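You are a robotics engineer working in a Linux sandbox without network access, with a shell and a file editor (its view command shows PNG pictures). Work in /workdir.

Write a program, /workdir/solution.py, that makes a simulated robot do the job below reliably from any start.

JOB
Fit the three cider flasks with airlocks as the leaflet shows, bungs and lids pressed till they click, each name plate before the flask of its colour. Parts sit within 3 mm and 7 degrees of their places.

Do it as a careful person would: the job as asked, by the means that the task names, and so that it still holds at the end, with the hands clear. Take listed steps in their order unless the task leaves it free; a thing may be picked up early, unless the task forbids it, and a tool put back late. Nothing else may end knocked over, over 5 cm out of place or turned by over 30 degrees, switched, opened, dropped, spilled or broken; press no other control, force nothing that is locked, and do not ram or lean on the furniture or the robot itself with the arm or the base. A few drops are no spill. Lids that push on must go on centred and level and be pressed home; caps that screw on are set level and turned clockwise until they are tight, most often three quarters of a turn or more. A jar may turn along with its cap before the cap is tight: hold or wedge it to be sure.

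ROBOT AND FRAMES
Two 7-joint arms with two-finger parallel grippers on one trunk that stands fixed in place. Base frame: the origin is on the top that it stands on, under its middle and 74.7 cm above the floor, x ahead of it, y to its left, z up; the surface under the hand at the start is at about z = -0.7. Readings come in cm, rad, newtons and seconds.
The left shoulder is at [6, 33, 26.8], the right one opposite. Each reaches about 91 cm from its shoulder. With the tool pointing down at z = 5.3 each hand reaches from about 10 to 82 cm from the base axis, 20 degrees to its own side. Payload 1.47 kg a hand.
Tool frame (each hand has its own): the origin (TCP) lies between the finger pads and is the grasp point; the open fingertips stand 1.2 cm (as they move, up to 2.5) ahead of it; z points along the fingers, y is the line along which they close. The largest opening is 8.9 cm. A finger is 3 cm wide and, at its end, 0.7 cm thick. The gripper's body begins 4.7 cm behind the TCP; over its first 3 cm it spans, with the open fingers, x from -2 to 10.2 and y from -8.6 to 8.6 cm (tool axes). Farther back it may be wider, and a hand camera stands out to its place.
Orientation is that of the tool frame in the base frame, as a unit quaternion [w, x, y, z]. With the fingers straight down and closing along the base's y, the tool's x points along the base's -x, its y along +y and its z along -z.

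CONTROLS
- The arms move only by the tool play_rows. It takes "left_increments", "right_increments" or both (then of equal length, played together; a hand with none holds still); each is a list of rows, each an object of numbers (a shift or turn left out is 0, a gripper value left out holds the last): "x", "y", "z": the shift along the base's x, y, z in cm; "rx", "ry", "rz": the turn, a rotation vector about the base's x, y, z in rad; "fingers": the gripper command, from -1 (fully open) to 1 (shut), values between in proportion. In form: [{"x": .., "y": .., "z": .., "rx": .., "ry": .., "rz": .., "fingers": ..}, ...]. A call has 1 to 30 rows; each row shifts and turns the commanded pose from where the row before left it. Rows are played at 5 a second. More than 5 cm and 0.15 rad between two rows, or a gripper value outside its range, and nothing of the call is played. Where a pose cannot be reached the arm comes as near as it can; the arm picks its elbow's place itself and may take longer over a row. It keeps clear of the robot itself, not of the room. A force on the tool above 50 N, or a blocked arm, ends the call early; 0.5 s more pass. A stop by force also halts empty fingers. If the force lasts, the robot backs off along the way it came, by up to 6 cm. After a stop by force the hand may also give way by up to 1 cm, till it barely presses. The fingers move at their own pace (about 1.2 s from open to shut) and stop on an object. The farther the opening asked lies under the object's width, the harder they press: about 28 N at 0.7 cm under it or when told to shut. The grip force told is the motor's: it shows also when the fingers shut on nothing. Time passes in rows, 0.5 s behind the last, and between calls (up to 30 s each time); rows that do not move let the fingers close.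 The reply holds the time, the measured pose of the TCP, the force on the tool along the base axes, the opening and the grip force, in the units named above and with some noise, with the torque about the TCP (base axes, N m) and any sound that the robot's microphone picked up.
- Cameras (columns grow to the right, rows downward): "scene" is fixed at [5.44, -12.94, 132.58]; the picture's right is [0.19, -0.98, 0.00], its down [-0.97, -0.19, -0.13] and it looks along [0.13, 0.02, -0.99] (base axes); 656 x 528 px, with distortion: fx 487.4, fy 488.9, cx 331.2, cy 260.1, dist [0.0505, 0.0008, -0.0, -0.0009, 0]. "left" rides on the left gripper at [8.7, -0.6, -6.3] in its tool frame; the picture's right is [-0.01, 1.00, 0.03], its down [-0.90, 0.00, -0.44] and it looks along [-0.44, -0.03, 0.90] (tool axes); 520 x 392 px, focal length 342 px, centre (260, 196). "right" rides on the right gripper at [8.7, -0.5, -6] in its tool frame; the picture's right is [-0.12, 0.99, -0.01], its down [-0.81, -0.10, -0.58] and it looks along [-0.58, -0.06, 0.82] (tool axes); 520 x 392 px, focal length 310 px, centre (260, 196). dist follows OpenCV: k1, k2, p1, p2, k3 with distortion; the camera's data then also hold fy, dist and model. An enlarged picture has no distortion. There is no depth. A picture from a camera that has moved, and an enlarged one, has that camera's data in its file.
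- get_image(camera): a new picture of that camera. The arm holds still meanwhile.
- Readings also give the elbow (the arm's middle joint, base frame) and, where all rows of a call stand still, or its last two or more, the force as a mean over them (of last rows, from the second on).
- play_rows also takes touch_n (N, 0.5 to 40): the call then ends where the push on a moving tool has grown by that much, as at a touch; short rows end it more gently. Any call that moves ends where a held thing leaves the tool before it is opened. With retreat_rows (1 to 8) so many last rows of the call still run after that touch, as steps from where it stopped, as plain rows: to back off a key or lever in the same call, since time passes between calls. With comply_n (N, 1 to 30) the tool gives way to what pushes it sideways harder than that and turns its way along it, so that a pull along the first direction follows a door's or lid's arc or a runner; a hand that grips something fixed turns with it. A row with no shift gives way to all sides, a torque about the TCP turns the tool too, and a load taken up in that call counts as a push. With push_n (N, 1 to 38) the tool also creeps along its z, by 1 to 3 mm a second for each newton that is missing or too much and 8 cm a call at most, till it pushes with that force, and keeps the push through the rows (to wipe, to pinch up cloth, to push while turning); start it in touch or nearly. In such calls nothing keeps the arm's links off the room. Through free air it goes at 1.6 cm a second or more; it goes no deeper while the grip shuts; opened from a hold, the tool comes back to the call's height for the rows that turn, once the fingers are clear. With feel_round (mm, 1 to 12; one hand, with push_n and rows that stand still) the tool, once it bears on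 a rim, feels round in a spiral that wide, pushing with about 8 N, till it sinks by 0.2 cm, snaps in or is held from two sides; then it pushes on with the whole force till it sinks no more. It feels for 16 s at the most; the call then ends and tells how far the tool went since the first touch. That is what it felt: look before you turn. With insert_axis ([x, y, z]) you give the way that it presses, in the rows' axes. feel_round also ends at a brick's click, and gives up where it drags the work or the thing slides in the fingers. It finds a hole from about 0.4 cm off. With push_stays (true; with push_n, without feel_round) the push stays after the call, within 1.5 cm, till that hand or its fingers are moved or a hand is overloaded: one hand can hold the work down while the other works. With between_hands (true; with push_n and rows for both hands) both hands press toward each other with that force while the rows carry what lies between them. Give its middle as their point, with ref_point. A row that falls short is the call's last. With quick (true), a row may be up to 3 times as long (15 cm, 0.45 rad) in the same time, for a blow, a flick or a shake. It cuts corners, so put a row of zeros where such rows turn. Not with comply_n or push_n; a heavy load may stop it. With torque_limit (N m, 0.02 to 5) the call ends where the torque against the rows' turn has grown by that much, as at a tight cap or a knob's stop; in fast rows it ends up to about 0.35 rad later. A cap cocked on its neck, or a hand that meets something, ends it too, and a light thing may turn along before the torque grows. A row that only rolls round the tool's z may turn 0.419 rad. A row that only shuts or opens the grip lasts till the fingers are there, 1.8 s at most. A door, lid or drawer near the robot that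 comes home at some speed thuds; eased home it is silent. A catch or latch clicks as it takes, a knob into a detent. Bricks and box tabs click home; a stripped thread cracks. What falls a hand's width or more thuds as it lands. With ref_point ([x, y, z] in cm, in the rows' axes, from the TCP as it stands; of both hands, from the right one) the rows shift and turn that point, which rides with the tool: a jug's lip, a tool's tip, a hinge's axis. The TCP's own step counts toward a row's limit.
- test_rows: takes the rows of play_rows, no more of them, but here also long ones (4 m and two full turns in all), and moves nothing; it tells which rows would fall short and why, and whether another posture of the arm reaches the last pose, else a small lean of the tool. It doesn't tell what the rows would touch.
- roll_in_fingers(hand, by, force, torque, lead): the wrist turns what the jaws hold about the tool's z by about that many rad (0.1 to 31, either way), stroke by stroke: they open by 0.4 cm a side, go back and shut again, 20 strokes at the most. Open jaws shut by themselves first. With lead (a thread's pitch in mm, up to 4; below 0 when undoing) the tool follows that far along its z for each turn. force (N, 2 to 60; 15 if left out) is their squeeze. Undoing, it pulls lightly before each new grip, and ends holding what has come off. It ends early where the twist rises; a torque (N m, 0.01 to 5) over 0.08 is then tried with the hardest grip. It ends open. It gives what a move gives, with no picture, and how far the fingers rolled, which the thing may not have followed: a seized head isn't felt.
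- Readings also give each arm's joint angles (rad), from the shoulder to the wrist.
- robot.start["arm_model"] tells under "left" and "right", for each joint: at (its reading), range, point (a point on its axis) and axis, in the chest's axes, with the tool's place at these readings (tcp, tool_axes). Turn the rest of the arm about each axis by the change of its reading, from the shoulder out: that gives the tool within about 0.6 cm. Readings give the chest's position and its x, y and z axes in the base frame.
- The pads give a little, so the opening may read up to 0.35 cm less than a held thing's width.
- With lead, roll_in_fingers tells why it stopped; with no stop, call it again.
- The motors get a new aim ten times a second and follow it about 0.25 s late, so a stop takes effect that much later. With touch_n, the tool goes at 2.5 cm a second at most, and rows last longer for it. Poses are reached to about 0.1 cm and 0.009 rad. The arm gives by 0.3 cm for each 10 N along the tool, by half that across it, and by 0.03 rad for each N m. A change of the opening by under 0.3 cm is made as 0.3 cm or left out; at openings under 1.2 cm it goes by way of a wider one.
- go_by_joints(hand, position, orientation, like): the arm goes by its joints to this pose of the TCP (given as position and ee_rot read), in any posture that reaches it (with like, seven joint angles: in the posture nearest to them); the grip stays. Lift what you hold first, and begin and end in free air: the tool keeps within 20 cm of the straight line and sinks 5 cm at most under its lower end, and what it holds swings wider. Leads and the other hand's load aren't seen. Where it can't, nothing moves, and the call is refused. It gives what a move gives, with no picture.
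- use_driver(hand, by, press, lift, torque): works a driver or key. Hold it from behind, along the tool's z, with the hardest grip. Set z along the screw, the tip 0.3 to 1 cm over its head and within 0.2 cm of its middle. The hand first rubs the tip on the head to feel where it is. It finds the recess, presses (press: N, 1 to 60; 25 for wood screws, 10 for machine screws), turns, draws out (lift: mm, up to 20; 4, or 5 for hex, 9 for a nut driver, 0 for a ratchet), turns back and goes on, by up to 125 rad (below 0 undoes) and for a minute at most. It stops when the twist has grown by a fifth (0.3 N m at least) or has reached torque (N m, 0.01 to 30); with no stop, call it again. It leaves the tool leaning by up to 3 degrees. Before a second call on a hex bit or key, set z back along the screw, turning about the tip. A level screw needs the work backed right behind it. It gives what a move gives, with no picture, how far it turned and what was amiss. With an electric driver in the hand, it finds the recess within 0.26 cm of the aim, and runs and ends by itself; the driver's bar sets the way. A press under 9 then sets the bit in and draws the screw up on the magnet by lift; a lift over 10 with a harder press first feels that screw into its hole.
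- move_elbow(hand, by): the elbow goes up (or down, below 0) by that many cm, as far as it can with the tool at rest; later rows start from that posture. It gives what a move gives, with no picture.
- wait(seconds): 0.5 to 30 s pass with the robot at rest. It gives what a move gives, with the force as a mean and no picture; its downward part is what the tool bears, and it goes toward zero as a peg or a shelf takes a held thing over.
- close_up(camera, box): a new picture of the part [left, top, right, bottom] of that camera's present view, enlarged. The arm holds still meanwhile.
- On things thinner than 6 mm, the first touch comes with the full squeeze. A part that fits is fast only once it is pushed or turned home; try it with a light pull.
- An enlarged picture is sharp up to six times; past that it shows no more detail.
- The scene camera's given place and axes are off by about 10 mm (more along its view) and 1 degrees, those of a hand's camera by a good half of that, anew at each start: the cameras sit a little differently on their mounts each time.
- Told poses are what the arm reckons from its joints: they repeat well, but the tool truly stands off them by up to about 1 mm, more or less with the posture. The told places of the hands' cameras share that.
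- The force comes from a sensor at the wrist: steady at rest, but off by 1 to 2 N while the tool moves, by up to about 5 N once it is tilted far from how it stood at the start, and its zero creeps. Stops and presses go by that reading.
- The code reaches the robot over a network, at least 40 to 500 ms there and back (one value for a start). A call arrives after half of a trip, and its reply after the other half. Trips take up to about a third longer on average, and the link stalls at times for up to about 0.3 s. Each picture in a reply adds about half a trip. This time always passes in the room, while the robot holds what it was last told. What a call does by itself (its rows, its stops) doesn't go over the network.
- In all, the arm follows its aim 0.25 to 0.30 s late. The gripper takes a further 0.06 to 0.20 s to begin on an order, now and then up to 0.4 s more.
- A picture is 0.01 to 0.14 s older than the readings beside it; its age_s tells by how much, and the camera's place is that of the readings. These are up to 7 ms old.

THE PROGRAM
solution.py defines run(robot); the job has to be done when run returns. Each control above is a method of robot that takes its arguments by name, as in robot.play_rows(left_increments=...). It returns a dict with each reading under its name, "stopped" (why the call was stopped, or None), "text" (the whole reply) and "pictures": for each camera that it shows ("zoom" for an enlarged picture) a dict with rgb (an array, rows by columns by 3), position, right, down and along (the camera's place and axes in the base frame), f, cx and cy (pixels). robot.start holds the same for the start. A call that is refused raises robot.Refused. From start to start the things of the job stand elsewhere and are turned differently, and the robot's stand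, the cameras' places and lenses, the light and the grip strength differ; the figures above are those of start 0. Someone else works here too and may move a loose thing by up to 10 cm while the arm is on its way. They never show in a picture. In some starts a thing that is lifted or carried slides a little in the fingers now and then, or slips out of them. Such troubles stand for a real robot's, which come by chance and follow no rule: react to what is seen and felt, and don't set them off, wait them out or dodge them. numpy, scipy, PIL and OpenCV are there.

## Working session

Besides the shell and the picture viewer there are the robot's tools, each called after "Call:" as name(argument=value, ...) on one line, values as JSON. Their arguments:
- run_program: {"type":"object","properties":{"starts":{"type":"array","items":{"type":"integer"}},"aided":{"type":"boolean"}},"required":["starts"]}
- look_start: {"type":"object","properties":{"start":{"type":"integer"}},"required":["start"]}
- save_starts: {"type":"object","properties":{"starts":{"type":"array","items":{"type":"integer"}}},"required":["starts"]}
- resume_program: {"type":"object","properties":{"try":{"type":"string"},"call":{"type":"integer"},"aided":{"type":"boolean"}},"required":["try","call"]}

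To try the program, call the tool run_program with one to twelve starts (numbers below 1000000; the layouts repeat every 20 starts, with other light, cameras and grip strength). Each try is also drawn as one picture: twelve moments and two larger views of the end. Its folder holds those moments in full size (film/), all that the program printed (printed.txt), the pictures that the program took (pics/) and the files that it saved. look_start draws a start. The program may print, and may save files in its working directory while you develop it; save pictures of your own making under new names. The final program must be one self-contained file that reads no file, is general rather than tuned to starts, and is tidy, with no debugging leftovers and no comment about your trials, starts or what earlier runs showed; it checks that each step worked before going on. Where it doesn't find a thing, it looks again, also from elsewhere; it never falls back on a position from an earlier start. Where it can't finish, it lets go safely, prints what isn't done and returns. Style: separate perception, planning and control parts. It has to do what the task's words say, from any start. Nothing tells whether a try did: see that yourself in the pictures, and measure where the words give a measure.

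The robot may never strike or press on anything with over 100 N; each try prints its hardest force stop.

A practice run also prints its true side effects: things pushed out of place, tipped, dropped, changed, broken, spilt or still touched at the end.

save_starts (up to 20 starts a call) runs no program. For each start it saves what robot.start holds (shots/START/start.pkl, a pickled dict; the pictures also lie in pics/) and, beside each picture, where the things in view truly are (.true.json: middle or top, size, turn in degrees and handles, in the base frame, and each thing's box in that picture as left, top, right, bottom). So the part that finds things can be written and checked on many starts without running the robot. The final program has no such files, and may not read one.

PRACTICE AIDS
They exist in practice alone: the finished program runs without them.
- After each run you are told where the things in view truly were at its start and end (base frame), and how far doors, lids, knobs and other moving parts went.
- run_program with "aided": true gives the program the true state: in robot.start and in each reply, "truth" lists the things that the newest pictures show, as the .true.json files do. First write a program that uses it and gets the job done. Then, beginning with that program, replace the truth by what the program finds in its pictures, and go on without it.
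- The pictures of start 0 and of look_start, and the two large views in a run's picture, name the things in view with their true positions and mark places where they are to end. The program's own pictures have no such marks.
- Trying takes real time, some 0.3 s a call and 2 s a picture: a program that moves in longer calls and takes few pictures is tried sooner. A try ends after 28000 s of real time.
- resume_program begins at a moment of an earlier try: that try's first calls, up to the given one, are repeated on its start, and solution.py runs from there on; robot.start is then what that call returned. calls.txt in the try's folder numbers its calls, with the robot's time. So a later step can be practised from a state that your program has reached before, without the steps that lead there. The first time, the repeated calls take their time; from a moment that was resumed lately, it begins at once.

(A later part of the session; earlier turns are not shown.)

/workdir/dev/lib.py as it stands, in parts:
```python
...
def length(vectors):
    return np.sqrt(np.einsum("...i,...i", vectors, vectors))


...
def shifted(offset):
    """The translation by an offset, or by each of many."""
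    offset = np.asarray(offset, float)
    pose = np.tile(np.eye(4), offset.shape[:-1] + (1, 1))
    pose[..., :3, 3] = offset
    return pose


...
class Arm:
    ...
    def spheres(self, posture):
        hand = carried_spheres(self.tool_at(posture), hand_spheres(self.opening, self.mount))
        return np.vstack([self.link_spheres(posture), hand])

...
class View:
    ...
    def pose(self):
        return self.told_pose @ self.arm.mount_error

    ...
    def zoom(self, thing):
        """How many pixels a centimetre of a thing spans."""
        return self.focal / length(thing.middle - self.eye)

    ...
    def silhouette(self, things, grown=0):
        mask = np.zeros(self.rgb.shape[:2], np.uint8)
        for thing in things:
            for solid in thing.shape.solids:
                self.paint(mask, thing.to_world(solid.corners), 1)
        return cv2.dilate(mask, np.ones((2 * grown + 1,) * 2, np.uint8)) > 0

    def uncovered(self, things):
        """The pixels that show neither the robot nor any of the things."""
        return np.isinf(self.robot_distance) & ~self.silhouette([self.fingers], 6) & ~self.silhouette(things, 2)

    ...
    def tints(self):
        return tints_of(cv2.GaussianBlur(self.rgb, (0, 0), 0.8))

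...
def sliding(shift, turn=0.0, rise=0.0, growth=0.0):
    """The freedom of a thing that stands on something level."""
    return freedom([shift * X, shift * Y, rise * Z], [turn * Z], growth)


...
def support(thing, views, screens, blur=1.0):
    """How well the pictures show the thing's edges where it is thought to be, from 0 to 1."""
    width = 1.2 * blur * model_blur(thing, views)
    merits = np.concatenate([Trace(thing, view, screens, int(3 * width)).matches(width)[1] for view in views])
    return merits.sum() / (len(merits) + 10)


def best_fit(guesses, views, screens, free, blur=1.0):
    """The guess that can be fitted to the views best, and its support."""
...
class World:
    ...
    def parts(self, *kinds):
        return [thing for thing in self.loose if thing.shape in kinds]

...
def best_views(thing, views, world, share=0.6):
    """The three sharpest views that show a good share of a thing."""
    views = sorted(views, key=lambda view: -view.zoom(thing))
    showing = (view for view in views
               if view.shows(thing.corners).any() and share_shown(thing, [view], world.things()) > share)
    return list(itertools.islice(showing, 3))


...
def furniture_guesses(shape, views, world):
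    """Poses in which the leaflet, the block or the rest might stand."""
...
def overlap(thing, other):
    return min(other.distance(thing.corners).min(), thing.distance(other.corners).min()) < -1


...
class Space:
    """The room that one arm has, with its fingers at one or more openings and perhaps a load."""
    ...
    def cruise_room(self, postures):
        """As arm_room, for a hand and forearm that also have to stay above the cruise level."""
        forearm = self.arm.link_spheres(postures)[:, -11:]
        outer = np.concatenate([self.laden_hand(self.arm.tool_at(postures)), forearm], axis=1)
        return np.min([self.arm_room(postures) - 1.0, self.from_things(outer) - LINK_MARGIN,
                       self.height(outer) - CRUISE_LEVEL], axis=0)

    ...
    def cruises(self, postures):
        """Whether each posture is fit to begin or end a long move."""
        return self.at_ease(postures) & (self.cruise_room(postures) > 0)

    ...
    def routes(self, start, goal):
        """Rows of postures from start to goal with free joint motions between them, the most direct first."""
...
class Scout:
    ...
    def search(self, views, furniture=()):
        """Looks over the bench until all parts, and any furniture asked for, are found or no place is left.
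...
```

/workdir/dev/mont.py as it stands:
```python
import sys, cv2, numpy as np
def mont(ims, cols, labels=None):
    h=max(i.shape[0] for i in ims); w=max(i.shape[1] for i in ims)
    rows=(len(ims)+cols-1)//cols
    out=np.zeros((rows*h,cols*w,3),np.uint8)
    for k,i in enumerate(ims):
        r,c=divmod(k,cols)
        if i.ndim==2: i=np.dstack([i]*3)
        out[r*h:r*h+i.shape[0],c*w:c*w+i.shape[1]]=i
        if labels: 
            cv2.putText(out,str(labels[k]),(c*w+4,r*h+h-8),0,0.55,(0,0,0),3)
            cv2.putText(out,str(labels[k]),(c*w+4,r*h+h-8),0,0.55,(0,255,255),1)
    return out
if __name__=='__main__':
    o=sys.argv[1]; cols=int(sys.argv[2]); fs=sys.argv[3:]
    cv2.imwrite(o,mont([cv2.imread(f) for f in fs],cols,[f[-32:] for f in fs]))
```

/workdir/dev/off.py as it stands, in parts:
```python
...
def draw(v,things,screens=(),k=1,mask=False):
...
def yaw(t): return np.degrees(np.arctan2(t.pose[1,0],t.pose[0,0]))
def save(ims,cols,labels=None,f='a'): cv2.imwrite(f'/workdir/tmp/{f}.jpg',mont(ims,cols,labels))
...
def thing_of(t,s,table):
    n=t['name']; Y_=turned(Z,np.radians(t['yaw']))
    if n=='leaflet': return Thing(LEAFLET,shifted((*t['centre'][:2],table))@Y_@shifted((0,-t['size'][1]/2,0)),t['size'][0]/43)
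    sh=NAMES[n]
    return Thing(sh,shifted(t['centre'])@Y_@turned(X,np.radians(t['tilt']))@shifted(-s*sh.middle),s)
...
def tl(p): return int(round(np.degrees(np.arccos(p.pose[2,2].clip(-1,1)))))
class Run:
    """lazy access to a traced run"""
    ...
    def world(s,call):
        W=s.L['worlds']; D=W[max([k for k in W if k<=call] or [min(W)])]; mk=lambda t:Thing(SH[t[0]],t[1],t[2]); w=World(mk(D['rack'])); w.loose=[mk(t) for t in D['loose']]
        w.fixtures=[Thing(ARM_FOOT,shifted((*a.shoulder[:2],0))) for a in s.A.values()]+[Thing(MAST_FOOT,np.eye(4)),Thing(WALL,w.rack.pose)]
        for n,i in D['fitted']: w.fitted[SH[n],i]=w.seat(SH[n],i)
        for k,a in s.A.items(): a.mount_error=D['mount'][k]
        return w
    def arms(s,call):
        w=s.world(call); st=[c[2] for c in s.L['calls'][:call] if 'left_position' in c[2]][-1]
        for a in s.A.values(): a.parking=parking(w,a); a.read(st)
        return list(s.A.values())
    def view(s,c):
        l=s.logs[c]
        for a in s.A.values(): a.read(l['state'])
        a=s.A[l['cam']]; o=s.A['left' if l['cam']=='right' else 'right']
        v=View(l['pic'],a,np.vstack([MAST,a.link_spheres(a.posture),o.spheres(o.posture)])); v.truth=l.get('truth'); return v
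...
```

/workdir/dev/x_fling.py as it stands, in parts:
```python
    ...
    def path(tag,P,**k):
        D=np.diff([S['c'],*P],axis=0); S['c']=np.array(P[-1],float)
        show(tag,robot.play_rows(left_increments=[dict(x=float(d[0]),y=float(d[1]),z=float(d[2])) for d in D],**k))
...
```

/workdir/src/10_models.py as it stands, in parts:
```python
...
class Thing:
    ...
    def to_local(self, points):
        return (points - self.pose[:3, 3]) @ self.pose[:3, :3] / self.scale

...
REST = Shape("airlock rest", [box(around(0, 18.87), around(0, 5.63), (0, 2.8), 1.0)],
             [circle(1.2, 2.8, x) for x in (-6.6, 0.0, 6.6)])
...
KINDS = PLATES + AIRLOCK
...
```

```bash
cd /workdir/dev; cat > t1.py <<'E'
from off import *
for run,c in (('044_start130',43),('044_start131',40)):
    R=Run(run); w=R.world(c); A=R.arms(c)
    print(run,'wall local of right shoulder',w.rack.to_local(A[1].shoulder),'yaw',yaw(w.rack))
    for t in w.loose:
        if t.shape not in KINDS: print(t.shape.name,t.middle,tl(t))
    for i,(n,k,r) in enumerate(R.L['calls'][:c]):
        if n=='go_by_joints' and k['hand']=='right' and i>22: print(i+1,np.array(k['like']), np.array(r['right_joint angles']) if isinstance(r,dict) else r)
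    a=A[1]; print('parking',a.parking,'limits',a.lowest,a.highest)
    sp=Space(w,a,A[0].spheres(A[0].posture),a.opening)
    t=time.time(); print(next(sp.routes(a.posture,a.parking),None),time.time()-t)
    q=np.random.uniform(a.lowest,a.highest,(1000,7)); t=time.time(); print(sp.cruises(q).mean(),time.time()-t); t=time.time(); sp.cruise_room(q[:20]); print(time.time()-t)
R=Run('044_start130'); w=R.world(43)
save([draw(R.view(c),[t for t in w.loose if t.shape not in KINDS]) for c in (13,26,32,34,41,43)],3,[13,26,32,34,41,43])
E
python t1.py; sed -n 95,215p ../src/10_models.py
```

```text
044_start130 wall local of right shoulder [29.5  40.22 29.4 ] yaw 179.63874102551785
leaflet [ 73.27 -33.83  13.52] 0
slotted block [ 9.87 14.44  0.19] 0
airlock rest [-16.35  22.15   2.06] 90
37 [ 0.51  0.41  1.04  1.03  0.64  2.22 -0.22] [ 0.51  0.4   1.03  1.04  0.65  2.22 -0.23]
38 [ 0.2   0.92  2.05  1.06  1.27  2.52 -0.43] [ 0.09  0.61  1.57  1.05  1.81  2.84 -0.44]
39 [ 0.7   1.27  2.71  1.61 -0.1   1.85 -0.94] [ 0.12  0.94  2.49  1.59  0.36  1.93 -1.44]
40 [ 0.61  0.65  2.56  2.29 -0.    1.02 -0.39] [ 0.64  0.66  2.54  2.29 -0.02  1.02 -0.38]
42 [ 0.04 -0.27  2.53  1.48 -0.    1.23 -0.29] [ 0.1  -0.29  2.44  1.47  0.04  1.24 -0.31]
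parking [ 0.87 -0.1   0.    1.    0.    1.93  0.  ] limits [-3.05 -2.02 -3.05 -0.05 -3.05 -1.66 -3.05] [3.05 2.06 3.05 3.16 3.05 3.11 3.05]
None 1.2820191383361816
0.022 0.23328685760498047
0.004741668701171875
044_start131 wall local of right shoulder [29.11 33.84 26.73] yaw 177.5489510312774
leaflet [ 75.62 -39.81  14.42] 0
slotted block [ 8.79 12.72  0.62] 0
airlock rest [71.92  0.07  1.22] 0
24 [ 0.   -0.1   0.    1.    0.    2.01  0.  ] [-0.13 -0.1   0.1   1.    0.02  2.   -0.01]
30 [-0.81 -0.59  0.63  1.02  0.16  2.29  0.17] [-0.78 -0.58  0.65  1.02  0.14  2.29  0.19]
31 [-1.49 -1.09  1.16  1.04  0.31  2.58  0.34] [-1.42 -0.9   1.41  1.06  0.2   2.53  0.59]
32 [-1.76 -0.84  0.1   1.32 -0.16  2.42  0.67] [-1.72 -0.83  0.1   1.31 -0.17  2.43  0.7 ]
33 [-2.03 -0.59 -0.95  1.59 -0.64  2.26  0.99] [-2.03 -0.58 -0.95  1.59 -0.64  2.26  0.99]
34 [-2.09 -0.25 -1.04  1.85 -0.    1.32  0.16] [-2.06 -0.25 -1.06  1.84 -0.01  1.33  0.17]
36 [-2.23 -0.57 -0.64  1.66 -0.35  0.66  0.68] [-2.23 -0.57 -0.65  1.66 -0.35  0.66  0.67]
37 [-2.41 -0.89 -0.22  1.48 -0.69 -0.01  1.18] [-2.41 -0.89 -0.22  1.48 -0.7  -0.01  1.2 ]
38 [-2.58 -0.66 -1.17  1.01 -0.41  0.36 -1.11] [-2.58 -0.67 -1.16  1.01 -0.44  0.36 -1.09]
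39 [-1.99 -0.49 -2.04  1.05 -0.    1.52 -1.4 ] [-1.98 -0.48 -2.06  1.05  0.01  1.52 -1.41]
parking [ 0.   -0.1   0.    1.    0.    2.01  0.  ] limits [-3.05 -2.02 -3.05 -0.05 -3.05 -1.66 -3.05] [3.05 2.06 3.05 3.16 3.05 3.11 3.05]
None 0.39479684829711914
0.026 0.1270585060119629
0.0038373470306396484
            square = length(rays[:, :2]) ** 2
            nearest = -(rays[:, :2] @ eye[:2]) / square
            chord = nearest ** 2 - (eye[:2] @ eye[:2] - half[0] ** 2) / square
            chord = np.sign(chord) * np.sqrt(np.abs(chord))
            enter[:, 0], leave[:, 0] = nearest - chord, nearest + chord
        return np.maximum(enter.max(axis=1), 0) < np.minimum(leave.min(axis=1), 1)


def box(xs, ys, zs, spacing=0.0, frame=np.eye(4)):
    limits = np.array([xs, ys, zs], float)
    return Solid(frame @ shifted(limits.mean(axis=1)), np.ptp(limits, axis=1) / 2, False, spacing)


def drum(diameter, zs, x=0.0, y=0.0, spacing=0.0):
    half = np.array([diameter, diameter, zs[1] - zs[0]]) / 2
    return Solid(shifted((x, y, np.mean(zs))), half, True, spacing)


def around(middle, size):
    return middle - size / 2, middle + size / 2


@dataclass(eq=False)
class Shape:
    """A union of solids with marks, which are further edges on its surface."""

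    name: str
    solids: list
    marks: list = field(default_factory=list)

    @cached_property
    def corners(self):
        return np.vstack([solid.corners for solid in self.solids])

    @cached_property
    def middle(self):
        return (self.corners.min(axis=0) + self.corners.max(axis=0)) / 2

    @cached_property
    def radius(self):
        return length(self.corners - self.middle).max()

    def carried(self, frame):
        """The shape moved, or stretched, by a matrix."""
        return Shape(self.name, [replace(solid, frame=frame @ solid.frame) for solid in self.solids],
                     [carried_edges(frame, mark) for mark in self.marks])

    def hides(self, eye, points, grown):
        return np.any([solid.hides(eye, points, grown) for solid in self.solids], axis=0)

    def edges(self, eye, gap):
        """The outlines and marks that an eye sees, but for those that run less than a gap inside the silhouette."""
        edges = np.vstack([solid.outline(eye) for solid in self.solids if solid.spacing] + self.marks)
        edges = edges[~self.hides(eye, edges[:, :3], -0.01)]
        inside, well_inside = covered_aside(self, eye, edges, [0.005, gap])
        return edges[~inside | well_inside]


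@dataclass(eq=False)
class Thing:
    """A shape at a pose and a size."""

    shape: Shape
    pose: np.ndarray
    scale: float = 1.0

    @property
    def middle(self):
        return self.to_world(self.shape.middle)

    @property
    def radius(self):
        return self.shape.radius * self.scale

    @property
    def corners(self):
        return self.to_world(self.shape.corners)

    def to_world(self, points):
        return carried(self.pose, np.multiply(points, self.scale))

    def to_local(self, points):
        return (points - self.pose[:3, 3]) @ self.pose[:3, :3] / self.scale

    def distance(self, points):
        local = self.to_local(points)
        return self.scale * np.min([solid.distance(local) for solid in self.shape.solids], axis=0)

    def hides(self, eye, points, grown=0.0):
        return self.shape.hides(self.to_local(eye), self.to_local(points), grown)

    def edges(self, eye, gap=0.3):
        edges = self.shape.edges(self.to_local(eye), gap)
        return self.to_world(edges[:, :3]), edges[:, 3:] @ self.pose[:3, :3].T


# The rack's origin is on the table under its middle; y points to its back.
FLASK_XS = (-12.5, 0.0, 12.5)
FLASK_Y = 2.85
FLASK_WIDTH = 10.2
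SLOT_Y = -6.98
BOARD_TOP = 1.6
YOKE_TOP = 15.1
NECK_TOP = 17.7
LABEL_HEIGHT = 5.0

RACK = Shape(
    "rack",
    [box(around(0, 40.0), around(0, 17.5), (0, BOARD_TOP), 1.2),
     box(around(0, 40.0), around(FLASK_Y, 6.0), (14.25, YOKE_TOP), 1.0)]
    + [drum(1.3, (BOARD_TOP, 15.6), x, FLASK_Y) for x in (-19.0, 19.0)]
    + [drum(width, zs, x, FLASK_Y) for x in FLASK_XS for width, zs in (
        (FLASK_WIDTH, (BOARD_TOP, 10.0)), (9.2, (10.0, 11.5)), (7.2, (11.5, 13.0)), (4.3, (13.0, NECK_TOP)))]
    + [box(around(x, 2.3), around(y, 2.3), (0, 0.3)) for x in (-21.15, 21.15) for y in (-2.75, 4.15)],
    [rectangle(around(x, 4.9), around(SLOT_Y, 0.9), BOARD_TOP, 0.4) for x in FLASK_XS]
    + [circle(4.3, NECK_TOP, x, FLASK_Y, 1.0) for x in FLASK_XS])

BLOCK_SLOTS = (-7.8, 0.0, 7.8)
BLOCK_FLOOR = 0.6
BLOCK = Shape("slotted block", [box(around(0, 21.88), around(0, 5.2), (0, 1.62), 1.0)])
REST = Shape("airlock rest", [box(around(0, 18.87), around(0, 5.63), (0, 2.8), 1.0)],
```

View /workdir/tmp/a.jpg

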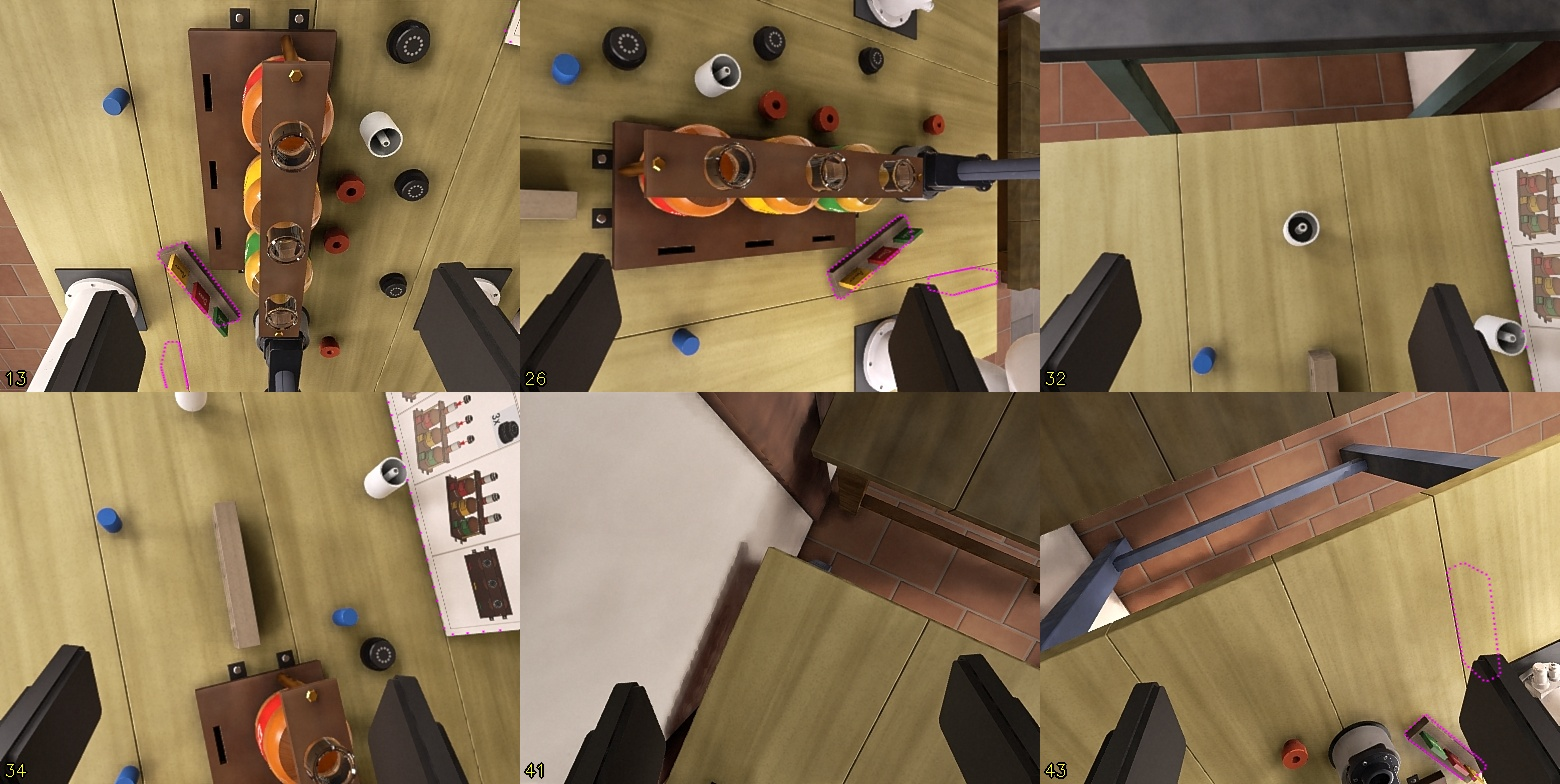

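```bash
cd /workdir/dev; cat > t1.py <<'E'
from off import *
R=Run('044_start130'); w=R.world(34)
V=[R.view(c) for c in sorted(R.logs) if c<=34]
print([t for t in V[-1].truth if 'rest' in t['name']], w.table, w.rack.scale)
screens=w.screens(); out=[]
for guess in furniture_guesses(REST,V,w):
    seen=best_views(guess,V,w,0.5)
    if not seen: print('unseen',guess.middle); continue
    thing, score = best_fit([guess], seen, screens, sliding(1.2, 0.05), 1.5)
    print(guess.middle,tl(guess),round(yaw(guess)),thing.middle,round(yaw(thing)),'%.2f'%score,len(seen),[o.shape.name for o in screens if overlap(thing,o)])
    out.append(thing)
T=[thing_of(t,w.rack.scale,w.table) for t in V[-1].truth if 'rest' in t['name']][0]
seen=best_views(T,V,w,0.5); thing, score = best_fit([T], seen, screens, sliding(1.2, 0.05), 1.5); print('true',thing.middle,score,len(seen),[support(T,[v],screens) for v in seen])
save([draw(v,out) for v in seen]+[draw(v,[T]) for v in seen],len(seen))
E
python t1.py; sed -n 215,234p ../src/10_models.py; grep -n "def outline_matches" -A32 ../src/25_finding.py; grep -n "def least_seen" -A28 ../src/*.py | cut -d- -f3-; grep -n "class World" -A85 ../src/*.py | cut -d- -f3-
```

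```text
[{'name': 'airlock rest', 'centre': [65.1, 4.7, 2.2], 'size': [17.5, 5.2, 2.6], 'yaw': 178.0, 'tilt': 90, 'foot_top_z': [-0.4, 4.8]}] -0.5620682802037582 0.9302772633142363
[65.    2.    0.74] 0 5 [63.56  2.88  0.74] -2 0.28 2 []
[-28.   -19.     0.74] 0 90 [-28.49 -19.53   0.74] 89 0.27 1 []
[64.    1.    2.06] 90 5 [61.58  1.06  2.06] 0 0.33 3 []
[-28.   -26.     0.74] 0 90 [-28.59 -26.26   0.74] 89 0.28 1 []
[-28.   -31.     0.74] 0 90 [-28.67 -32.12   0.74] 90 0.31 1 []
[-26.    12.     2.06] 90 -90 [-23.87  10.71   2.06] -90 0.38 1 []
[-27.   -29.     2.06] 90 -90 [-24.27 -29.42   2.06] -91 0.32 1 []
[-27.   -16.     2.06] 90 -95 [-28.9  -16.8    2.06] -90 0.28 1 []
[-28.    13.     0.74] 0 90 [-28.29  11.43   0.74] 90 0.32 1 []
[84.   20.    2.06] 90 180 [83.58 21.42  2.06] 180 0.34 3 []
true [65.12  4.75  2.2 ] 0.5451335999432243 3 [np.float64(0.40651336974552793), np.float64(0.42620751812017604), np.float64(0.3938419935405308)]
REST = Shape("airlock rest", [box(around(0, 18.87), around(0, 5.63), (0, 2.8), 1.0)],
             [circle(1.2, 2.8, x) for x in (-6.6, 0.0, 6.6)])
LEAFLET = Shape("leaflet", [box(around(0, 43.0), (0, 0.2), (0, 31.1), 2.0, turned(X, -0.507)),
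                            box(around(0, 40.0), (8.0, 19.7), (0, 13.0)),
                            box(around(0, 40.0), (14.0, 17.0), (0, 24.0))])

# The rack is screwed to a bench that stands against a wall; both have their origin under the rack's middle.
BENCH = Shape("bench", [box(around(0, 140.0), (-38.2, 49.8), (-0.1, 0), 3.0)])
WALL = Shape("wall", [box(around(0, 600), (48.8, 150), (-100, 200))])


@dataclass
class Grip:
    """A place where the fingers can hold a part."""

    width: float
    low: float  # how near to the part's foot the fingers reach
    cost: float = 0.0
    spin: float = 0.0  # from the part's y to the line along which they close
    aside: float = 0.0  # how far they stop short of its middle
104:def outline_matches(model, views, masks, headings=full_circle(72), count=80):
105-    """Copies of a thing that stands at the origin, put where its level edges agree best with the views."""
106-    points, tangents = model.edges(model.middle + (0, -20, 300))
107-    level = np.abs(tangents[:, 2]) < 0.1
108-    edges = np.hstack([points, tangents])[level]
109-    tiers = np.round(edges[:, 2] / 1.2)
110-    maps = {tier: edge_map(views, masks, edges[tiers == tier, 2].mean()) for tier in np.unique(tiers)}
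111-    half, spins, scores = int(length(points[:, :2]).max()) + 2, turned(Z, headings), []
112-    for spin in spins:
113-        x, y, _, dx, dy, _ = carried_edges(spin, edges).T
114-        cells = np.round([y, x]).astype(int) + half
115-        scores.append(np.zeros(MAP_SIZE[::-1], np.float32))
116-        doubled = [dx * dx - dy * dy, 2 * dx * dy]
117-        for (tier, agreed), (channel, wanted) in itertools.product(maps.items(), enumerate(doubled)):
118-            kernel = np.zeros((2 * half + 1,) * 2, np.float32)
119-            np.add.at(kernel, tuple(cells), wanted * (tiers == tier))
120-            scores[-1] += cv2.filter2D(agreed[..., channel], -1, kernel, borderType=cv2.BORDER_CONSTANT)
121-    best_spins = np.argmax(scores, axis=0)
122-    return [replace(model, pose=shifted(MAP_CORNER + (column, row, 0)) @ spins[best_spins[row, column]] @ model.pose)
123-            for row, column in peaks_of(np.max(scores, axis=0), count, 7)]
124-
125-
126-def find_rack(views, arms, screens):
127-    """The rack, with the cameras calibrated on it, or None. Its bench is the top that the arms stand on."""
128-    for arm in arms:
129-        arm.mount_error = np.eye(4)
130-    feet = np.array([arm.shoulder * (1, 1, 0) for arm in arms])
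131-    masks = [view.uncovered(screens) for view in views]
132-    guesses = [guess for guess in outline_matches(resting(RACK, 1.0, np.eye(4), -0.5), views, masks)
133-               if Thing(BENCH, guess.pose).distance(feet).max() < 1.5]
134-    if not guesses:
135-        return None
136-    rack, _ = best_fit(guesses[:8], views, screens, sliding(1.2, 0.05, 0.3, 0.04), 2.5)
../src/25_finding.py:160:def least_seen(views, world, wanted, tried, hints):
    """A list with the middle of a large part of the bench that the views show less often than wanted, if any.

    Places near the hints come first.
    """
    grid = world.bench_grid(2.0) + Z
    cells = grid.reshape(-1, 3)
    sights = sum(view.shows(cells, [*world.screens(), view.fingers]) * ramp(length(cells - view.eye), 110, 75)
                 for view in views)
    need = ramp(sights + np.zeros(len(cells)), wanted, 0) ** 2
    need *= np.min([thing.distance(cells) - 1.5 for thing in world.things()]
                   + [length(cells - spot) - 8 for spot in tried], axis=0) > 0
    scores = need * cv2.GaussianBlur(need.reshape(grid.shape[:2]), (0, 0), 6).ravel()
    scores *= (scores > 0.04 / wanted) * (1 + sum(10 * ramp(length(cells - hint), 45, 10) for hint in hints))
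    return [cells[scores.argmax()]] if scores.any() else []


def is_upright(part):
    return part.pose[2, 2] > 0.8


def turned_over(part, turn):
    """A part turned about its middle, by a rotation given in its own frame."""
    middle = part.scale * part.shape.middle
    return replace(part, pose=part.pose @ shifted(middle) @ turn @ shifted(-middle))


def resting(shape, scale, attitude, floor, spot=(0, 0)):
    """A thing that lies in an attitude on a floor of some height, with its middle over a spot."""
../src/25_finding.py:10:class World:
    """What is known of the bench and the things on it."""

    rack: Thing = None
    fixtures: list = field(default_factory=list)
    loose: list = field(default_factory=list)
    fitted: dict = field(default_factory=dict)  # by kind and flask
    losses: list = field(default_factory=list)  # places where something has gone missing

    @property
    def table(self):
        return self.rack.pose[2, 3] if self.rack else -0.5

    def over_bench(self, points):
        """Whether each point is over the bench and clear of its borders."""
        offsets = np.abs(carried(inverse(self.rack.pose), points) - BENCH.middle)
        return np.all(offsets[..., :2] < BENCH.solids[0].half[:2] - 3, axis=-1)

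    def bench_grid(self, pitch):
        """Points on the bench, clear of its borders."""
        (left, front, _), (right, back, _) = BENCH.corners.min(axis=0) + 4, BENCH.corners.max(axis=0) - 4
        x, y = np.meshgrid(np.arange(left, right + 1, pitch), np.arange(front, back + 1, pitch))
        return carried(self.rack.pose, np.stack([x, y, 0 * x], axis=-1))

    def floor_at(self, spot):
        """The height of the bench at a spot, or that of the low thing which stands there."""
        heights = self.table + np.arange(0, 6, 0.1)
        column = spot * (1, 1, 0) + np.outer(heights + 0.05, Z)
        room = np.min([thing.distance(column) for thing in [self.rack, *self.parts(BLOCK, REST)]], axis=0)
        return heights[np.argmax(room > 0)]

    def things(self, but=()):
        known = [self.rack, *self.fixtures, *self.loose, *self.fitted.values()]
        return [thing for thing in known if thing and thing not in but]

    def screens(self):
        """The things that can hide something on the bench."""
        return [thing for thing in self.things() if thing.shape is not WALL]

    def parts(self, *kinds):
        return [thing for thing in self.loose if thing.shape in kinds]

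    def missing(self, shape):
        """How many things of a shape have yet to be found."""
        return (len(FLASK_XS) if shape in AIRLOCK else 1) - sum(thing.shape is shape for thing in self.things())

    def without(self, thing):
        return replace(self, loose=[other for other in self.loose if other is not thing])

    def admit(self, things):
        """Takes in things, in their order, as long as any of their shape are missing."""
        for thing in things:
            if self.missing(thing.shape) and thing not in self.loose:
                self.loose.append(thing)

    def lose(self, thing):
        self.loose = self.without(thing).loose
        self.losses.append(np.append(thing.middle[:2], self.table + 2))

    def has_loss_near(self, spot):
        return any(length(spot - loss) < 20 for loss in self.losses)

    def seat(self, kind, flask):
        """A part of a kind as it is to end up at a flask."""
        return replace(self.rack, shape=kind,
                       pose=self.rack.pose @ shifted(self.rack.scale * np.array([FLASK_XS[flask], *kind.seat])))


def mean_of_views(layers, weights):
    """A weighted mean that fades where no view has any weight."""
    return sum(layer * weight for layer, weight in zip(layers, weights)) / (sum(weights) + np.float32(1))


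def peaks_of(scores, count, apart):
    """Rows and columns of the highest cells that have no higher one near them."""
    tops = np.argwhere((scores >= cv2.dilate(scores, np.ones((apart, apart), np.uint8))) & (scores > 0))
    return tops[np.argsort(-scores[tuple(tops.T)])[:count]]


def edge_map(views, masks, height):
    """The edges that the views agree on at a height, as the cosine and sine of twice their direction."""
    frame, fine, layers, weights = shifted(MAP_CORNER + (-0.25, -0.25, height)), tuple(2 * MAP_SIZE), [], []
    for view, mask in zip(views, masks):
        plan = view.seen_from_above(cv2.GaussianBlur(view.rgb, (0, 0), 1.0), frame, fine, 0.5)
        dx, dy = (cv2.Sobel(plan, -1, *order) / (4 * length(plan) + 160)[..., None] for order in ((1, 0), (0, 1)))
        doubled = np.stack([(dy * dy - dx * dx).sum(axis=2), -2 * (dx * dy).sum(axis=2)], axis=-1)
```

View /workdir/tmp/a.jpg

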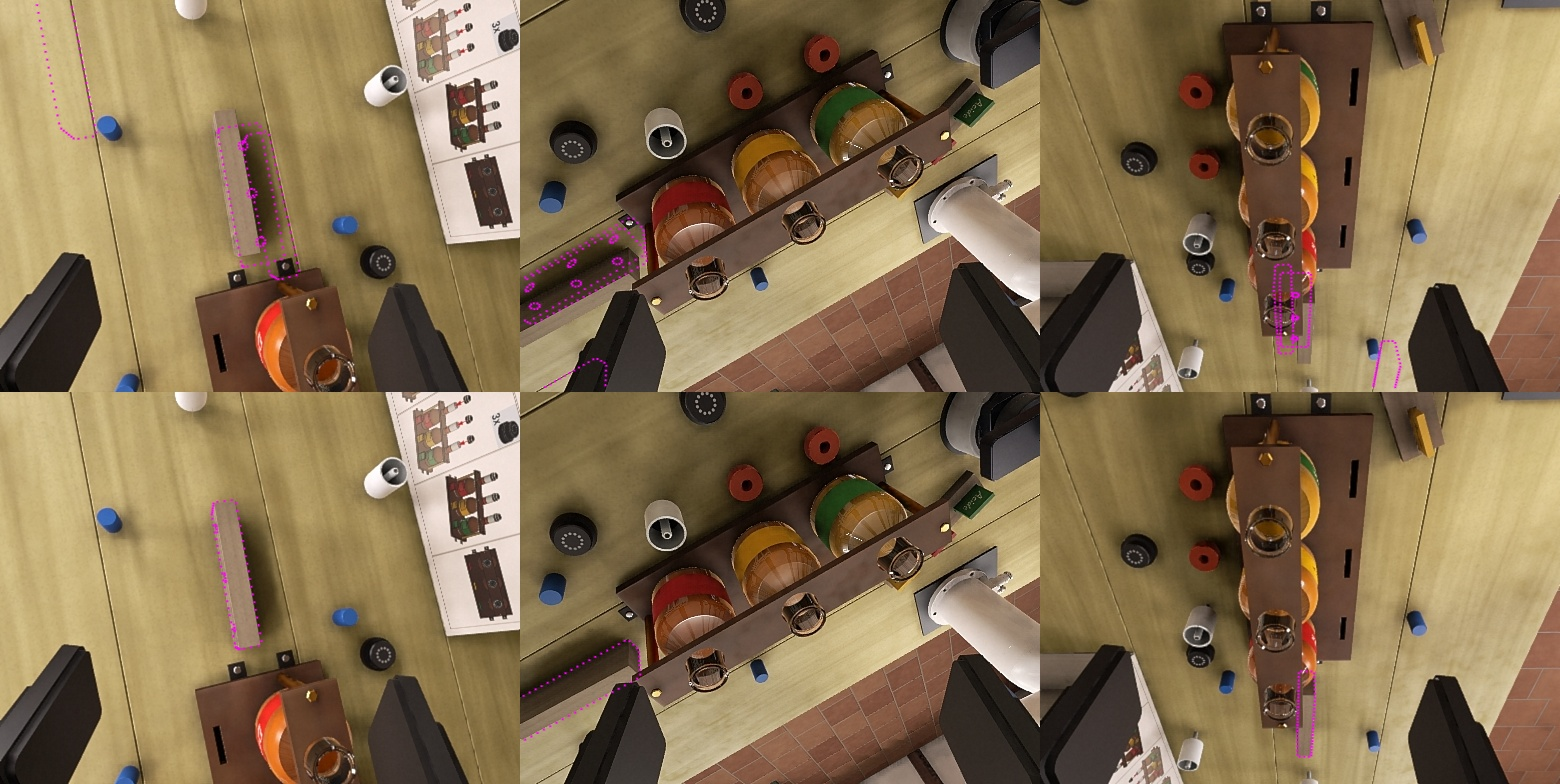

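```bash
cd /workdir/dev; grep -n "^def best_fit" -B60 -A25 ../src/20_perception.py | cut -d- -f2- ; cat par.sh; ls -d ../runs/0[234]* | wc -l; ls ../runs/*/log.pkl | sed 's/.*runs.//; s/.log.pkl//' | tr '\n' ' '
```

```text
        return self.offsets[best], merits[best]


def best_change(thing, views, screens, free, finest):
    """The change of a thing that puts most of its edges on edges of the pictures."""
    zoom = max(view.zoom(thing) for view in views)
    sway = zoom * (length(free[:, :3]) + 0.6 * thing.radius * length(free[:, 3:])).max()
    reach = int(np.clip(3 * sway, 5, 90))
    traces = [Trace(thing, view, screens, reach) for view in views]
    strengths = np.vstack([trace.strengths for trace in traces])
    if len(strengths) < 8:
        return np.zeros(7)
    rates = np.float32(np.vstack([trace.thing_rates for trace in traces]) @ free.T)
    stride = 1 + len(rates) // 300
    strengths, rates = np.pad(strengths[::stride], ((0, 0), (1, 1))), rates[::stride]
    chance, count = np.random.default_rng(0), 20 * len(free) ** 2
    guesses, spread = np.zeros((1, len(free))), 1.3
    for _ in range(5):
        fresh = np.resize(guesses, (count, len(free))) + spread * chance.normal(size=(count, len(free)))
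        guesses, spread = np.vstack([guesses, fresh]), spread * 0.5
        width = max(finest, 0.4 * sway * spread)
        evidence = cv2.dilate(strengths, np.ones((1, 2 * int(0.7 * width) + 1), np.uint8))
        evidence = cv2.GaussianBlur(evidence, (2 * int(2 * width) + 1, 1), 0.7 * width)
        evidence[:, [0, -1]] = 0
        columns = np.clip(np.float32(guesses) @ rates.T + reach + 1.5, 0, 2 * reach + 2).astype(np.int32)
        scores = evidence[np.arange(len(rates)), columns].mean(axis=1) * (1 - 0.01 * length(guesses) ** 2)
        guesses = guesses[np.argsort(-scores)[:count // 16]]
    return guesses[0] @ free


def settle(thing, views, screens, free, widths=(2.5, 1.5, 1.2)):
    """Draws a thing that is nearly right onto the edges of the pictures, by least squares."""
    for width in widths:
        traces = [Trace(thing, view, screens, int(3 * width)) for view in views]
        offsets, merits = np.hstack([trace.matches(width) for trace in traces])
        rates = np.vstack([trace.thing_rates for trace in traces]) @ free.T
        weighted = rates.T * merits / EDGE_NOISE ** 2
        thing = varied(thing, np.linalg.solve(weighted @ rates + np.eye(len(free)), weighted @ offsets) @ free)
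    return thing


def model_blur(thing, views):
    """How many pixels the edges may be off because the model is not exact."""
    return max([1.0] + [view.zoom(thing) * MODEL_ERROR for view in views])


def fit(thing, views, screens, free, blur=1.0):
    """Searches for a thing within its freedom; with more blur, the views may disagree more."""
    blur *= model_blur(thing, views)
    rough = varied(thing, best_change(thing, views, screens, free, blur))
    return settle(rough, views, screens, free, np.multiply((2.5, 1.5, 1.2), blur))


def support(thing, views, screens, blur=1.0):
    """How well the pictures show the thing's edges where it is thought to be, from 0 to 1."""
    width = 1.2 * blur * model_blur(thing, views)
    merits = np.concatenate([Trace(thing, view, screens, int(3 * width)).matches(width)[1] for view in views])
    return merits.sum() / (len(merits) + 10)


225:def best_fit(guesses, views, screens, free, blur=1.0):
    """The guess that can be fitted to the views best, and its support."""
    def rated(things):
        return max(((thing, support(thing, views, screens, blur)) for thing in things), key=lambda pair: pair[1])

    best, _ = rated([fit(guess, views, screens, free, blur) for guess in guesses])
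    return rated([best, fit(best, views, screens, 0.5 * free, blur)])


def share_shown(thing, views, screens):
    """How many whole sights of a thing the views add up to."""
    return sum(Trace(thing, view, screens, 1).share_shown for view in views)


def calibrate(landmark, views, screens, rise=0.4):
    """Corrects the cameras' mounts so that all views agree on a standing landmark, and returns it.

    Its height may be off by about rise.
    """
    arms = list({view.arm: None for view in views})
    usual, free = np.array([0.5, 0.5, 0.5, 0.01, 0.01, 0.01]), sliding(1.2, 0.05, rise, 0.04)
    for leeway, width in ((1.2, 3), (0.8, 3), (0.5, 2), (0, 4), (0, 2), (0, 1.5), (0, 1.2)):
        errors = [np.concatenate(difference(np.eye(4), arm.mount_error)) / usual for arm in arms]
        pull = -np.concatenate([*errors, np.zeros(len(free))])
        normal = np.eye(len(pull))
        for view in views:
#!/bin/bash
# dev/par.sh script : runs the script on layouts 0-9 and 10-19 in parallel
export OMP_NUM_THREADS=1 OPENBLAS_NUM_THREADS=1
timeout 560 python "$@" 0 1 2 3 4 5 6 7 8 9 > /workdir/tmp/p1.txt 2>&1 &
timeout 560 python "$@" 10 11 12 13 14 15 16 17 18 19 > /workdir/tmp/p2.txt 2>&1; wait; cat /workdir/tmp/p1.txt /workdir/tmp/p2.txt
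47
005_start18 007_start18 008_start33 008_start35 009_start18 010_start41 010_start42 010_start54 011_start74 012_start60 012_start61 012_start62 013_start63 013_start64 013_start65 013_start66 013_start67 013_start68 013_start69 013_start70 013_start71 014_start72 014_start73 014_start75 014_start76 014_start77 014_start78 014_start79 014_start94 015_start98 016_start100 018_start100 019_start98 020_start98 021_start98 022_start102 023_start103 023_start115 024_start101 024_start110 024_start112 025_start104 025_start106 025_start107 026_start106 027_start107 028_start108 028_start109 028_start111 028_start113 033_start114 033_start117 033_start118 033_start119 036_start113 037_start113 038_start113 039_start120 039_start122 039_start128 041_start125 042_start121 042_start129 042_start132 042_start136 043_start123 043_start124 043_start126 043_start127 044_start130 044_start131 044_start133 044_start134 
```

```bash
cd /workdir/dev; cat > rest_test.py <<'E'
from off import *
def contrast(t,views):
    out=[]
    for v in views:
        seen=v.uncovered([]); ins=seen&v.silhouette([t]); bes=seen&v.silhouette([t],int(2*v.zoom(t)))&~v.silhouette([t],1)
        out.append(np.median(v.tints[ins],0)-np.median(v.tints[bes],0))
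    return np.median(out,0)
runs=[os.path.basename(os.path.dirname(p)) for p in sorted(glob.glob('/workdir/runs/0[2-9]*/log.pkl'))]
seen_=set()
for run in runs:
    n=int(run.split('start')[1])
    if str(n%20) not in sys.argv[1:] or n in seen_ or n<100: continue
    seen_.add(n)
    R=Run(run); m=re.search(r'^ *(\d+) +\d+ next_transfer',R.txt,re.M)
    if not m or 'worlds' not in R.L: continue
    c=int(m[1]); w=R.world(c); V=[R.view(k) for k in sorted(R.logs) if k<=c]
    if len(V)<8: continue
    T=[t for l in R.logs.values() for t in l.get('truth') or [] if 'rest' in t['name']]
    if not T: print(run,'no truth',[t.middle for t in w.parts(REST)]); continue
    old=w.parts(REST); w.loose=[t for t in w.loose if t.shape is not REST]; screens=w.screens(); res=[]; t0=time.time()
    for guess in furniture_guesses(REST,V,w):
        seen=best_views(guess,V,w,0.5)
        if not seen: continue
        G=[replace(guess,pose=shifted(s*np.cross(Z,guess.pose[:3,0]))@guess.pose) for s in (0,-2.8,2.8)]
        thing, score = best_fit(G, seen, screens, sliding(1.2, 0.05), 1.5)
        if not any(overlap(thing,o) for o in screens): res.append((length(thing.middle-T[0]['centre'])<1.2,score*(0.7 if len(seen)==1 else 1),len(seen),thing,seen))
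    f=lambda r:'%.2f n%d %s'%(r[1],r[2],contrast(r[3],r[4])) if r else '-'
    b=lambda ok:max([r for r in res if r[0]==ok],key=lambda r:r[1],default=None)
    print(run,len(V),'tilt',T[0]['tilt'],'was off %.1f'%(length(old[0].middle-T[0]['centre']) if old else -1),'true',f(b(True)),'false',f(b(False)),'%.0fs'%(time.time()-t0),flush=True)
E
sed -i '1a import os' rest_test.py; ./par.sh rest_test.py
```

```text
022_start102 11 tilt 0 was off 0.1 true 0.48 n2 [-0.13 -0.07  0.06] false 0.41 n2 [ 0.08  0.03 -0.42] 3s
023_start103 10 tilt 0 was off 0.2 true 0.49 n2 [-0.09 -0.23  0.09] false 0.40 n2 [-0.02 -0.03  0.08] 2s
024_start101 12 tilt 90 was off 0.1 true 0.52 n3 [ 0.01  0.02 -0.53] false 0.38 n2 [ 0.02 -0.02 -0.04] 3s
025_start104 11 tilt 0 was off 0.1 true 0.52 n3 [-0.15 -0.1   0.14] false 0.42 n3 [-0.15 -0.1   0.19] 3s
025_start106 10 tilt 90 was off 0.1 true 0.62 n3 [-0.1  -0.21  0.24] false 0.37 n2 [-0.02 -0.01  0.11] 3s
025_start107 10 tilt 0 was off 0.2 true 0.48 n3 [-0.06 -0.3   0.04] false 0.39 n3 [-0.06 -0.27  0.19] 2s
028_start108 11 tilt 0 was off 0.3 true 0.50 n3 [-0.11 -0.05 -0.05] false 0.39 n3 [ 0.07  0.05 -0.28] 3s
028_start109 11 tilt 90 was off 0.2 true 0.64 n3 [-0.09 -0.04  0.2 ] false 0.37 n3 [ 0.05  0.02 -0.37] 3s
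039_start120 11 tilt 0 was off 0.2 true 0.50 n3 [-0.01 -0.13  0.33] false 0.47 n3 [-0.   -0.13 -0.23] 3s
039_start122 11 tilt 0 was off 7.2 true 0.50 n3 [-0.13 -0.14  0.24] false 0.41 n3 [ 0.02  0.02 -0.14] 2s
039_start128 11 tilt 0 was off 0.8 true 0.45 n3 [-0.06 -0.16  0.11] false 0.40 n3 [ 0.01  0.01 -0.11] 3s
041_start125 11 tilt 0 was off 0.2 true 0.48 n3 [-0.02 -0.1   0.21] false 0.35 n2 [-0.02 -0.02  0.11] 2s
042_start121 16 tilt 90 was off 6.6 true - false 0.38 n3 [ 0.06  0.06 -0.78] 3s
042_start129 15 tilt 90 was off 0.3 true 0.47 n3 [-0.18 -0.12  0.16] false 0.34 n2 [-0.01  0.    0.1 ] 3s
043_start123 11 tilt 0 was off 0.1 true 0.49 n3 [-0.17  0.05  0.14] false 0.37 n2 [-0.01  0.01  0.05] 3s
043_start124 11 tilt 0 was off 0.1 true 0.47 n3 [-0.02 -0.25  0.19] false 0.38 n2 [-0.02 -0.02  0.17] 3s
043_start126 11 tilt 90 was off 0.0 true 0.53 n3 [-0.1  -0.03 -0.08] false 0.23 n3 [-0.01  0.    0.03] 2s
043_start127 10 tilt 0 was off 1.0 true 0.37 n3 [ 0.02 -0.22 -0.03] false 0.41 n3 [ 0.02 -0.21 -0.03] 3s
023_start115 10 tilt 0 was off 0.1 true 0.50 n3 [-0.02 -0.08  0.13] false 0.43 n2 [-0.02 -0.09  0.12] 3s
024_start110 14 tilt 90 was off 0.1 true 0.40 n3 [-0.06 -0.03 -0.13] false 0.46 n3 [-0.09 -0.07 -0.05] 3s
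024_start112 11 tilt 0 was off 0.1 true 0.54 n3 [-0.03 -0.4  -0.12] false 0.35 n3 [ 0.02  0.03 -0.12] 3s
028_start111 19 tilt 0 was off 0.1 true 0.49 n3 [-0.18 -0.06  0.04] false 0.40 n3 [-0.17 -0.07  0.12] 3s
028_start113 11 tilt 0 was off 0.2 true 0.53 n3 [-0.08 -0.13  0.28] false 0.33 n3 [ 0.08  0.03 -0.13] 3s
033_start114 no truth [array([36.44,  3.96,  2.18])]
033_start117 10 tilt 90 was off 0.2 true 0.49 n2 [-0.14 -0.03 -0.13] false 0.34 n2 [-0.01 -0.    0.03] 2s
033_start118 12 tilt 0 was off 0.2 true 0.47 n3 [ 0.01 -0.19  0.16] false 0.44 n3 [-0.03 -0.33  0.33] 3s
033_start119 11 tilt 0 was off 7.1 true 0.49 n3 [-0.11  0.01 -0.02] false 0.30 n2 [-0.01  0.    0.03] 3s
042_start132 24 tilt 0 was off 0.2 true 0.53 n3 [-0.08 -0.07  0.22] false 0.45 n2 [-0.09 -0.17  0.13] 3s
042_start136 12 tilt 90 was off 0.3 true 0.43 n2 [-0.05 -0.18  0.11] false 0.39 n3 [ 0.01  0.02 -0.02] 3s
044_start130 14 tilt 90 was off 83.3 true - false 0.41 n3 [ 0.01  0.01 -0.03] 3s
044_start131 13 tilt 0 was off 0.2 true 0.51 n3 [-0.07  0.04  0.31] false 0.34 n3 [-0.07  0.03  0.32] 3s
044_start133 11 tilt 0 was off 0.1 true 0.56 n3 [-0.08 -0.15  0.33] false 0.45 n2 [ 0.05  0.15 -0.4 ] 3s
044_start134 no truth [array([36.44,  4.54,  2.46])]
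```

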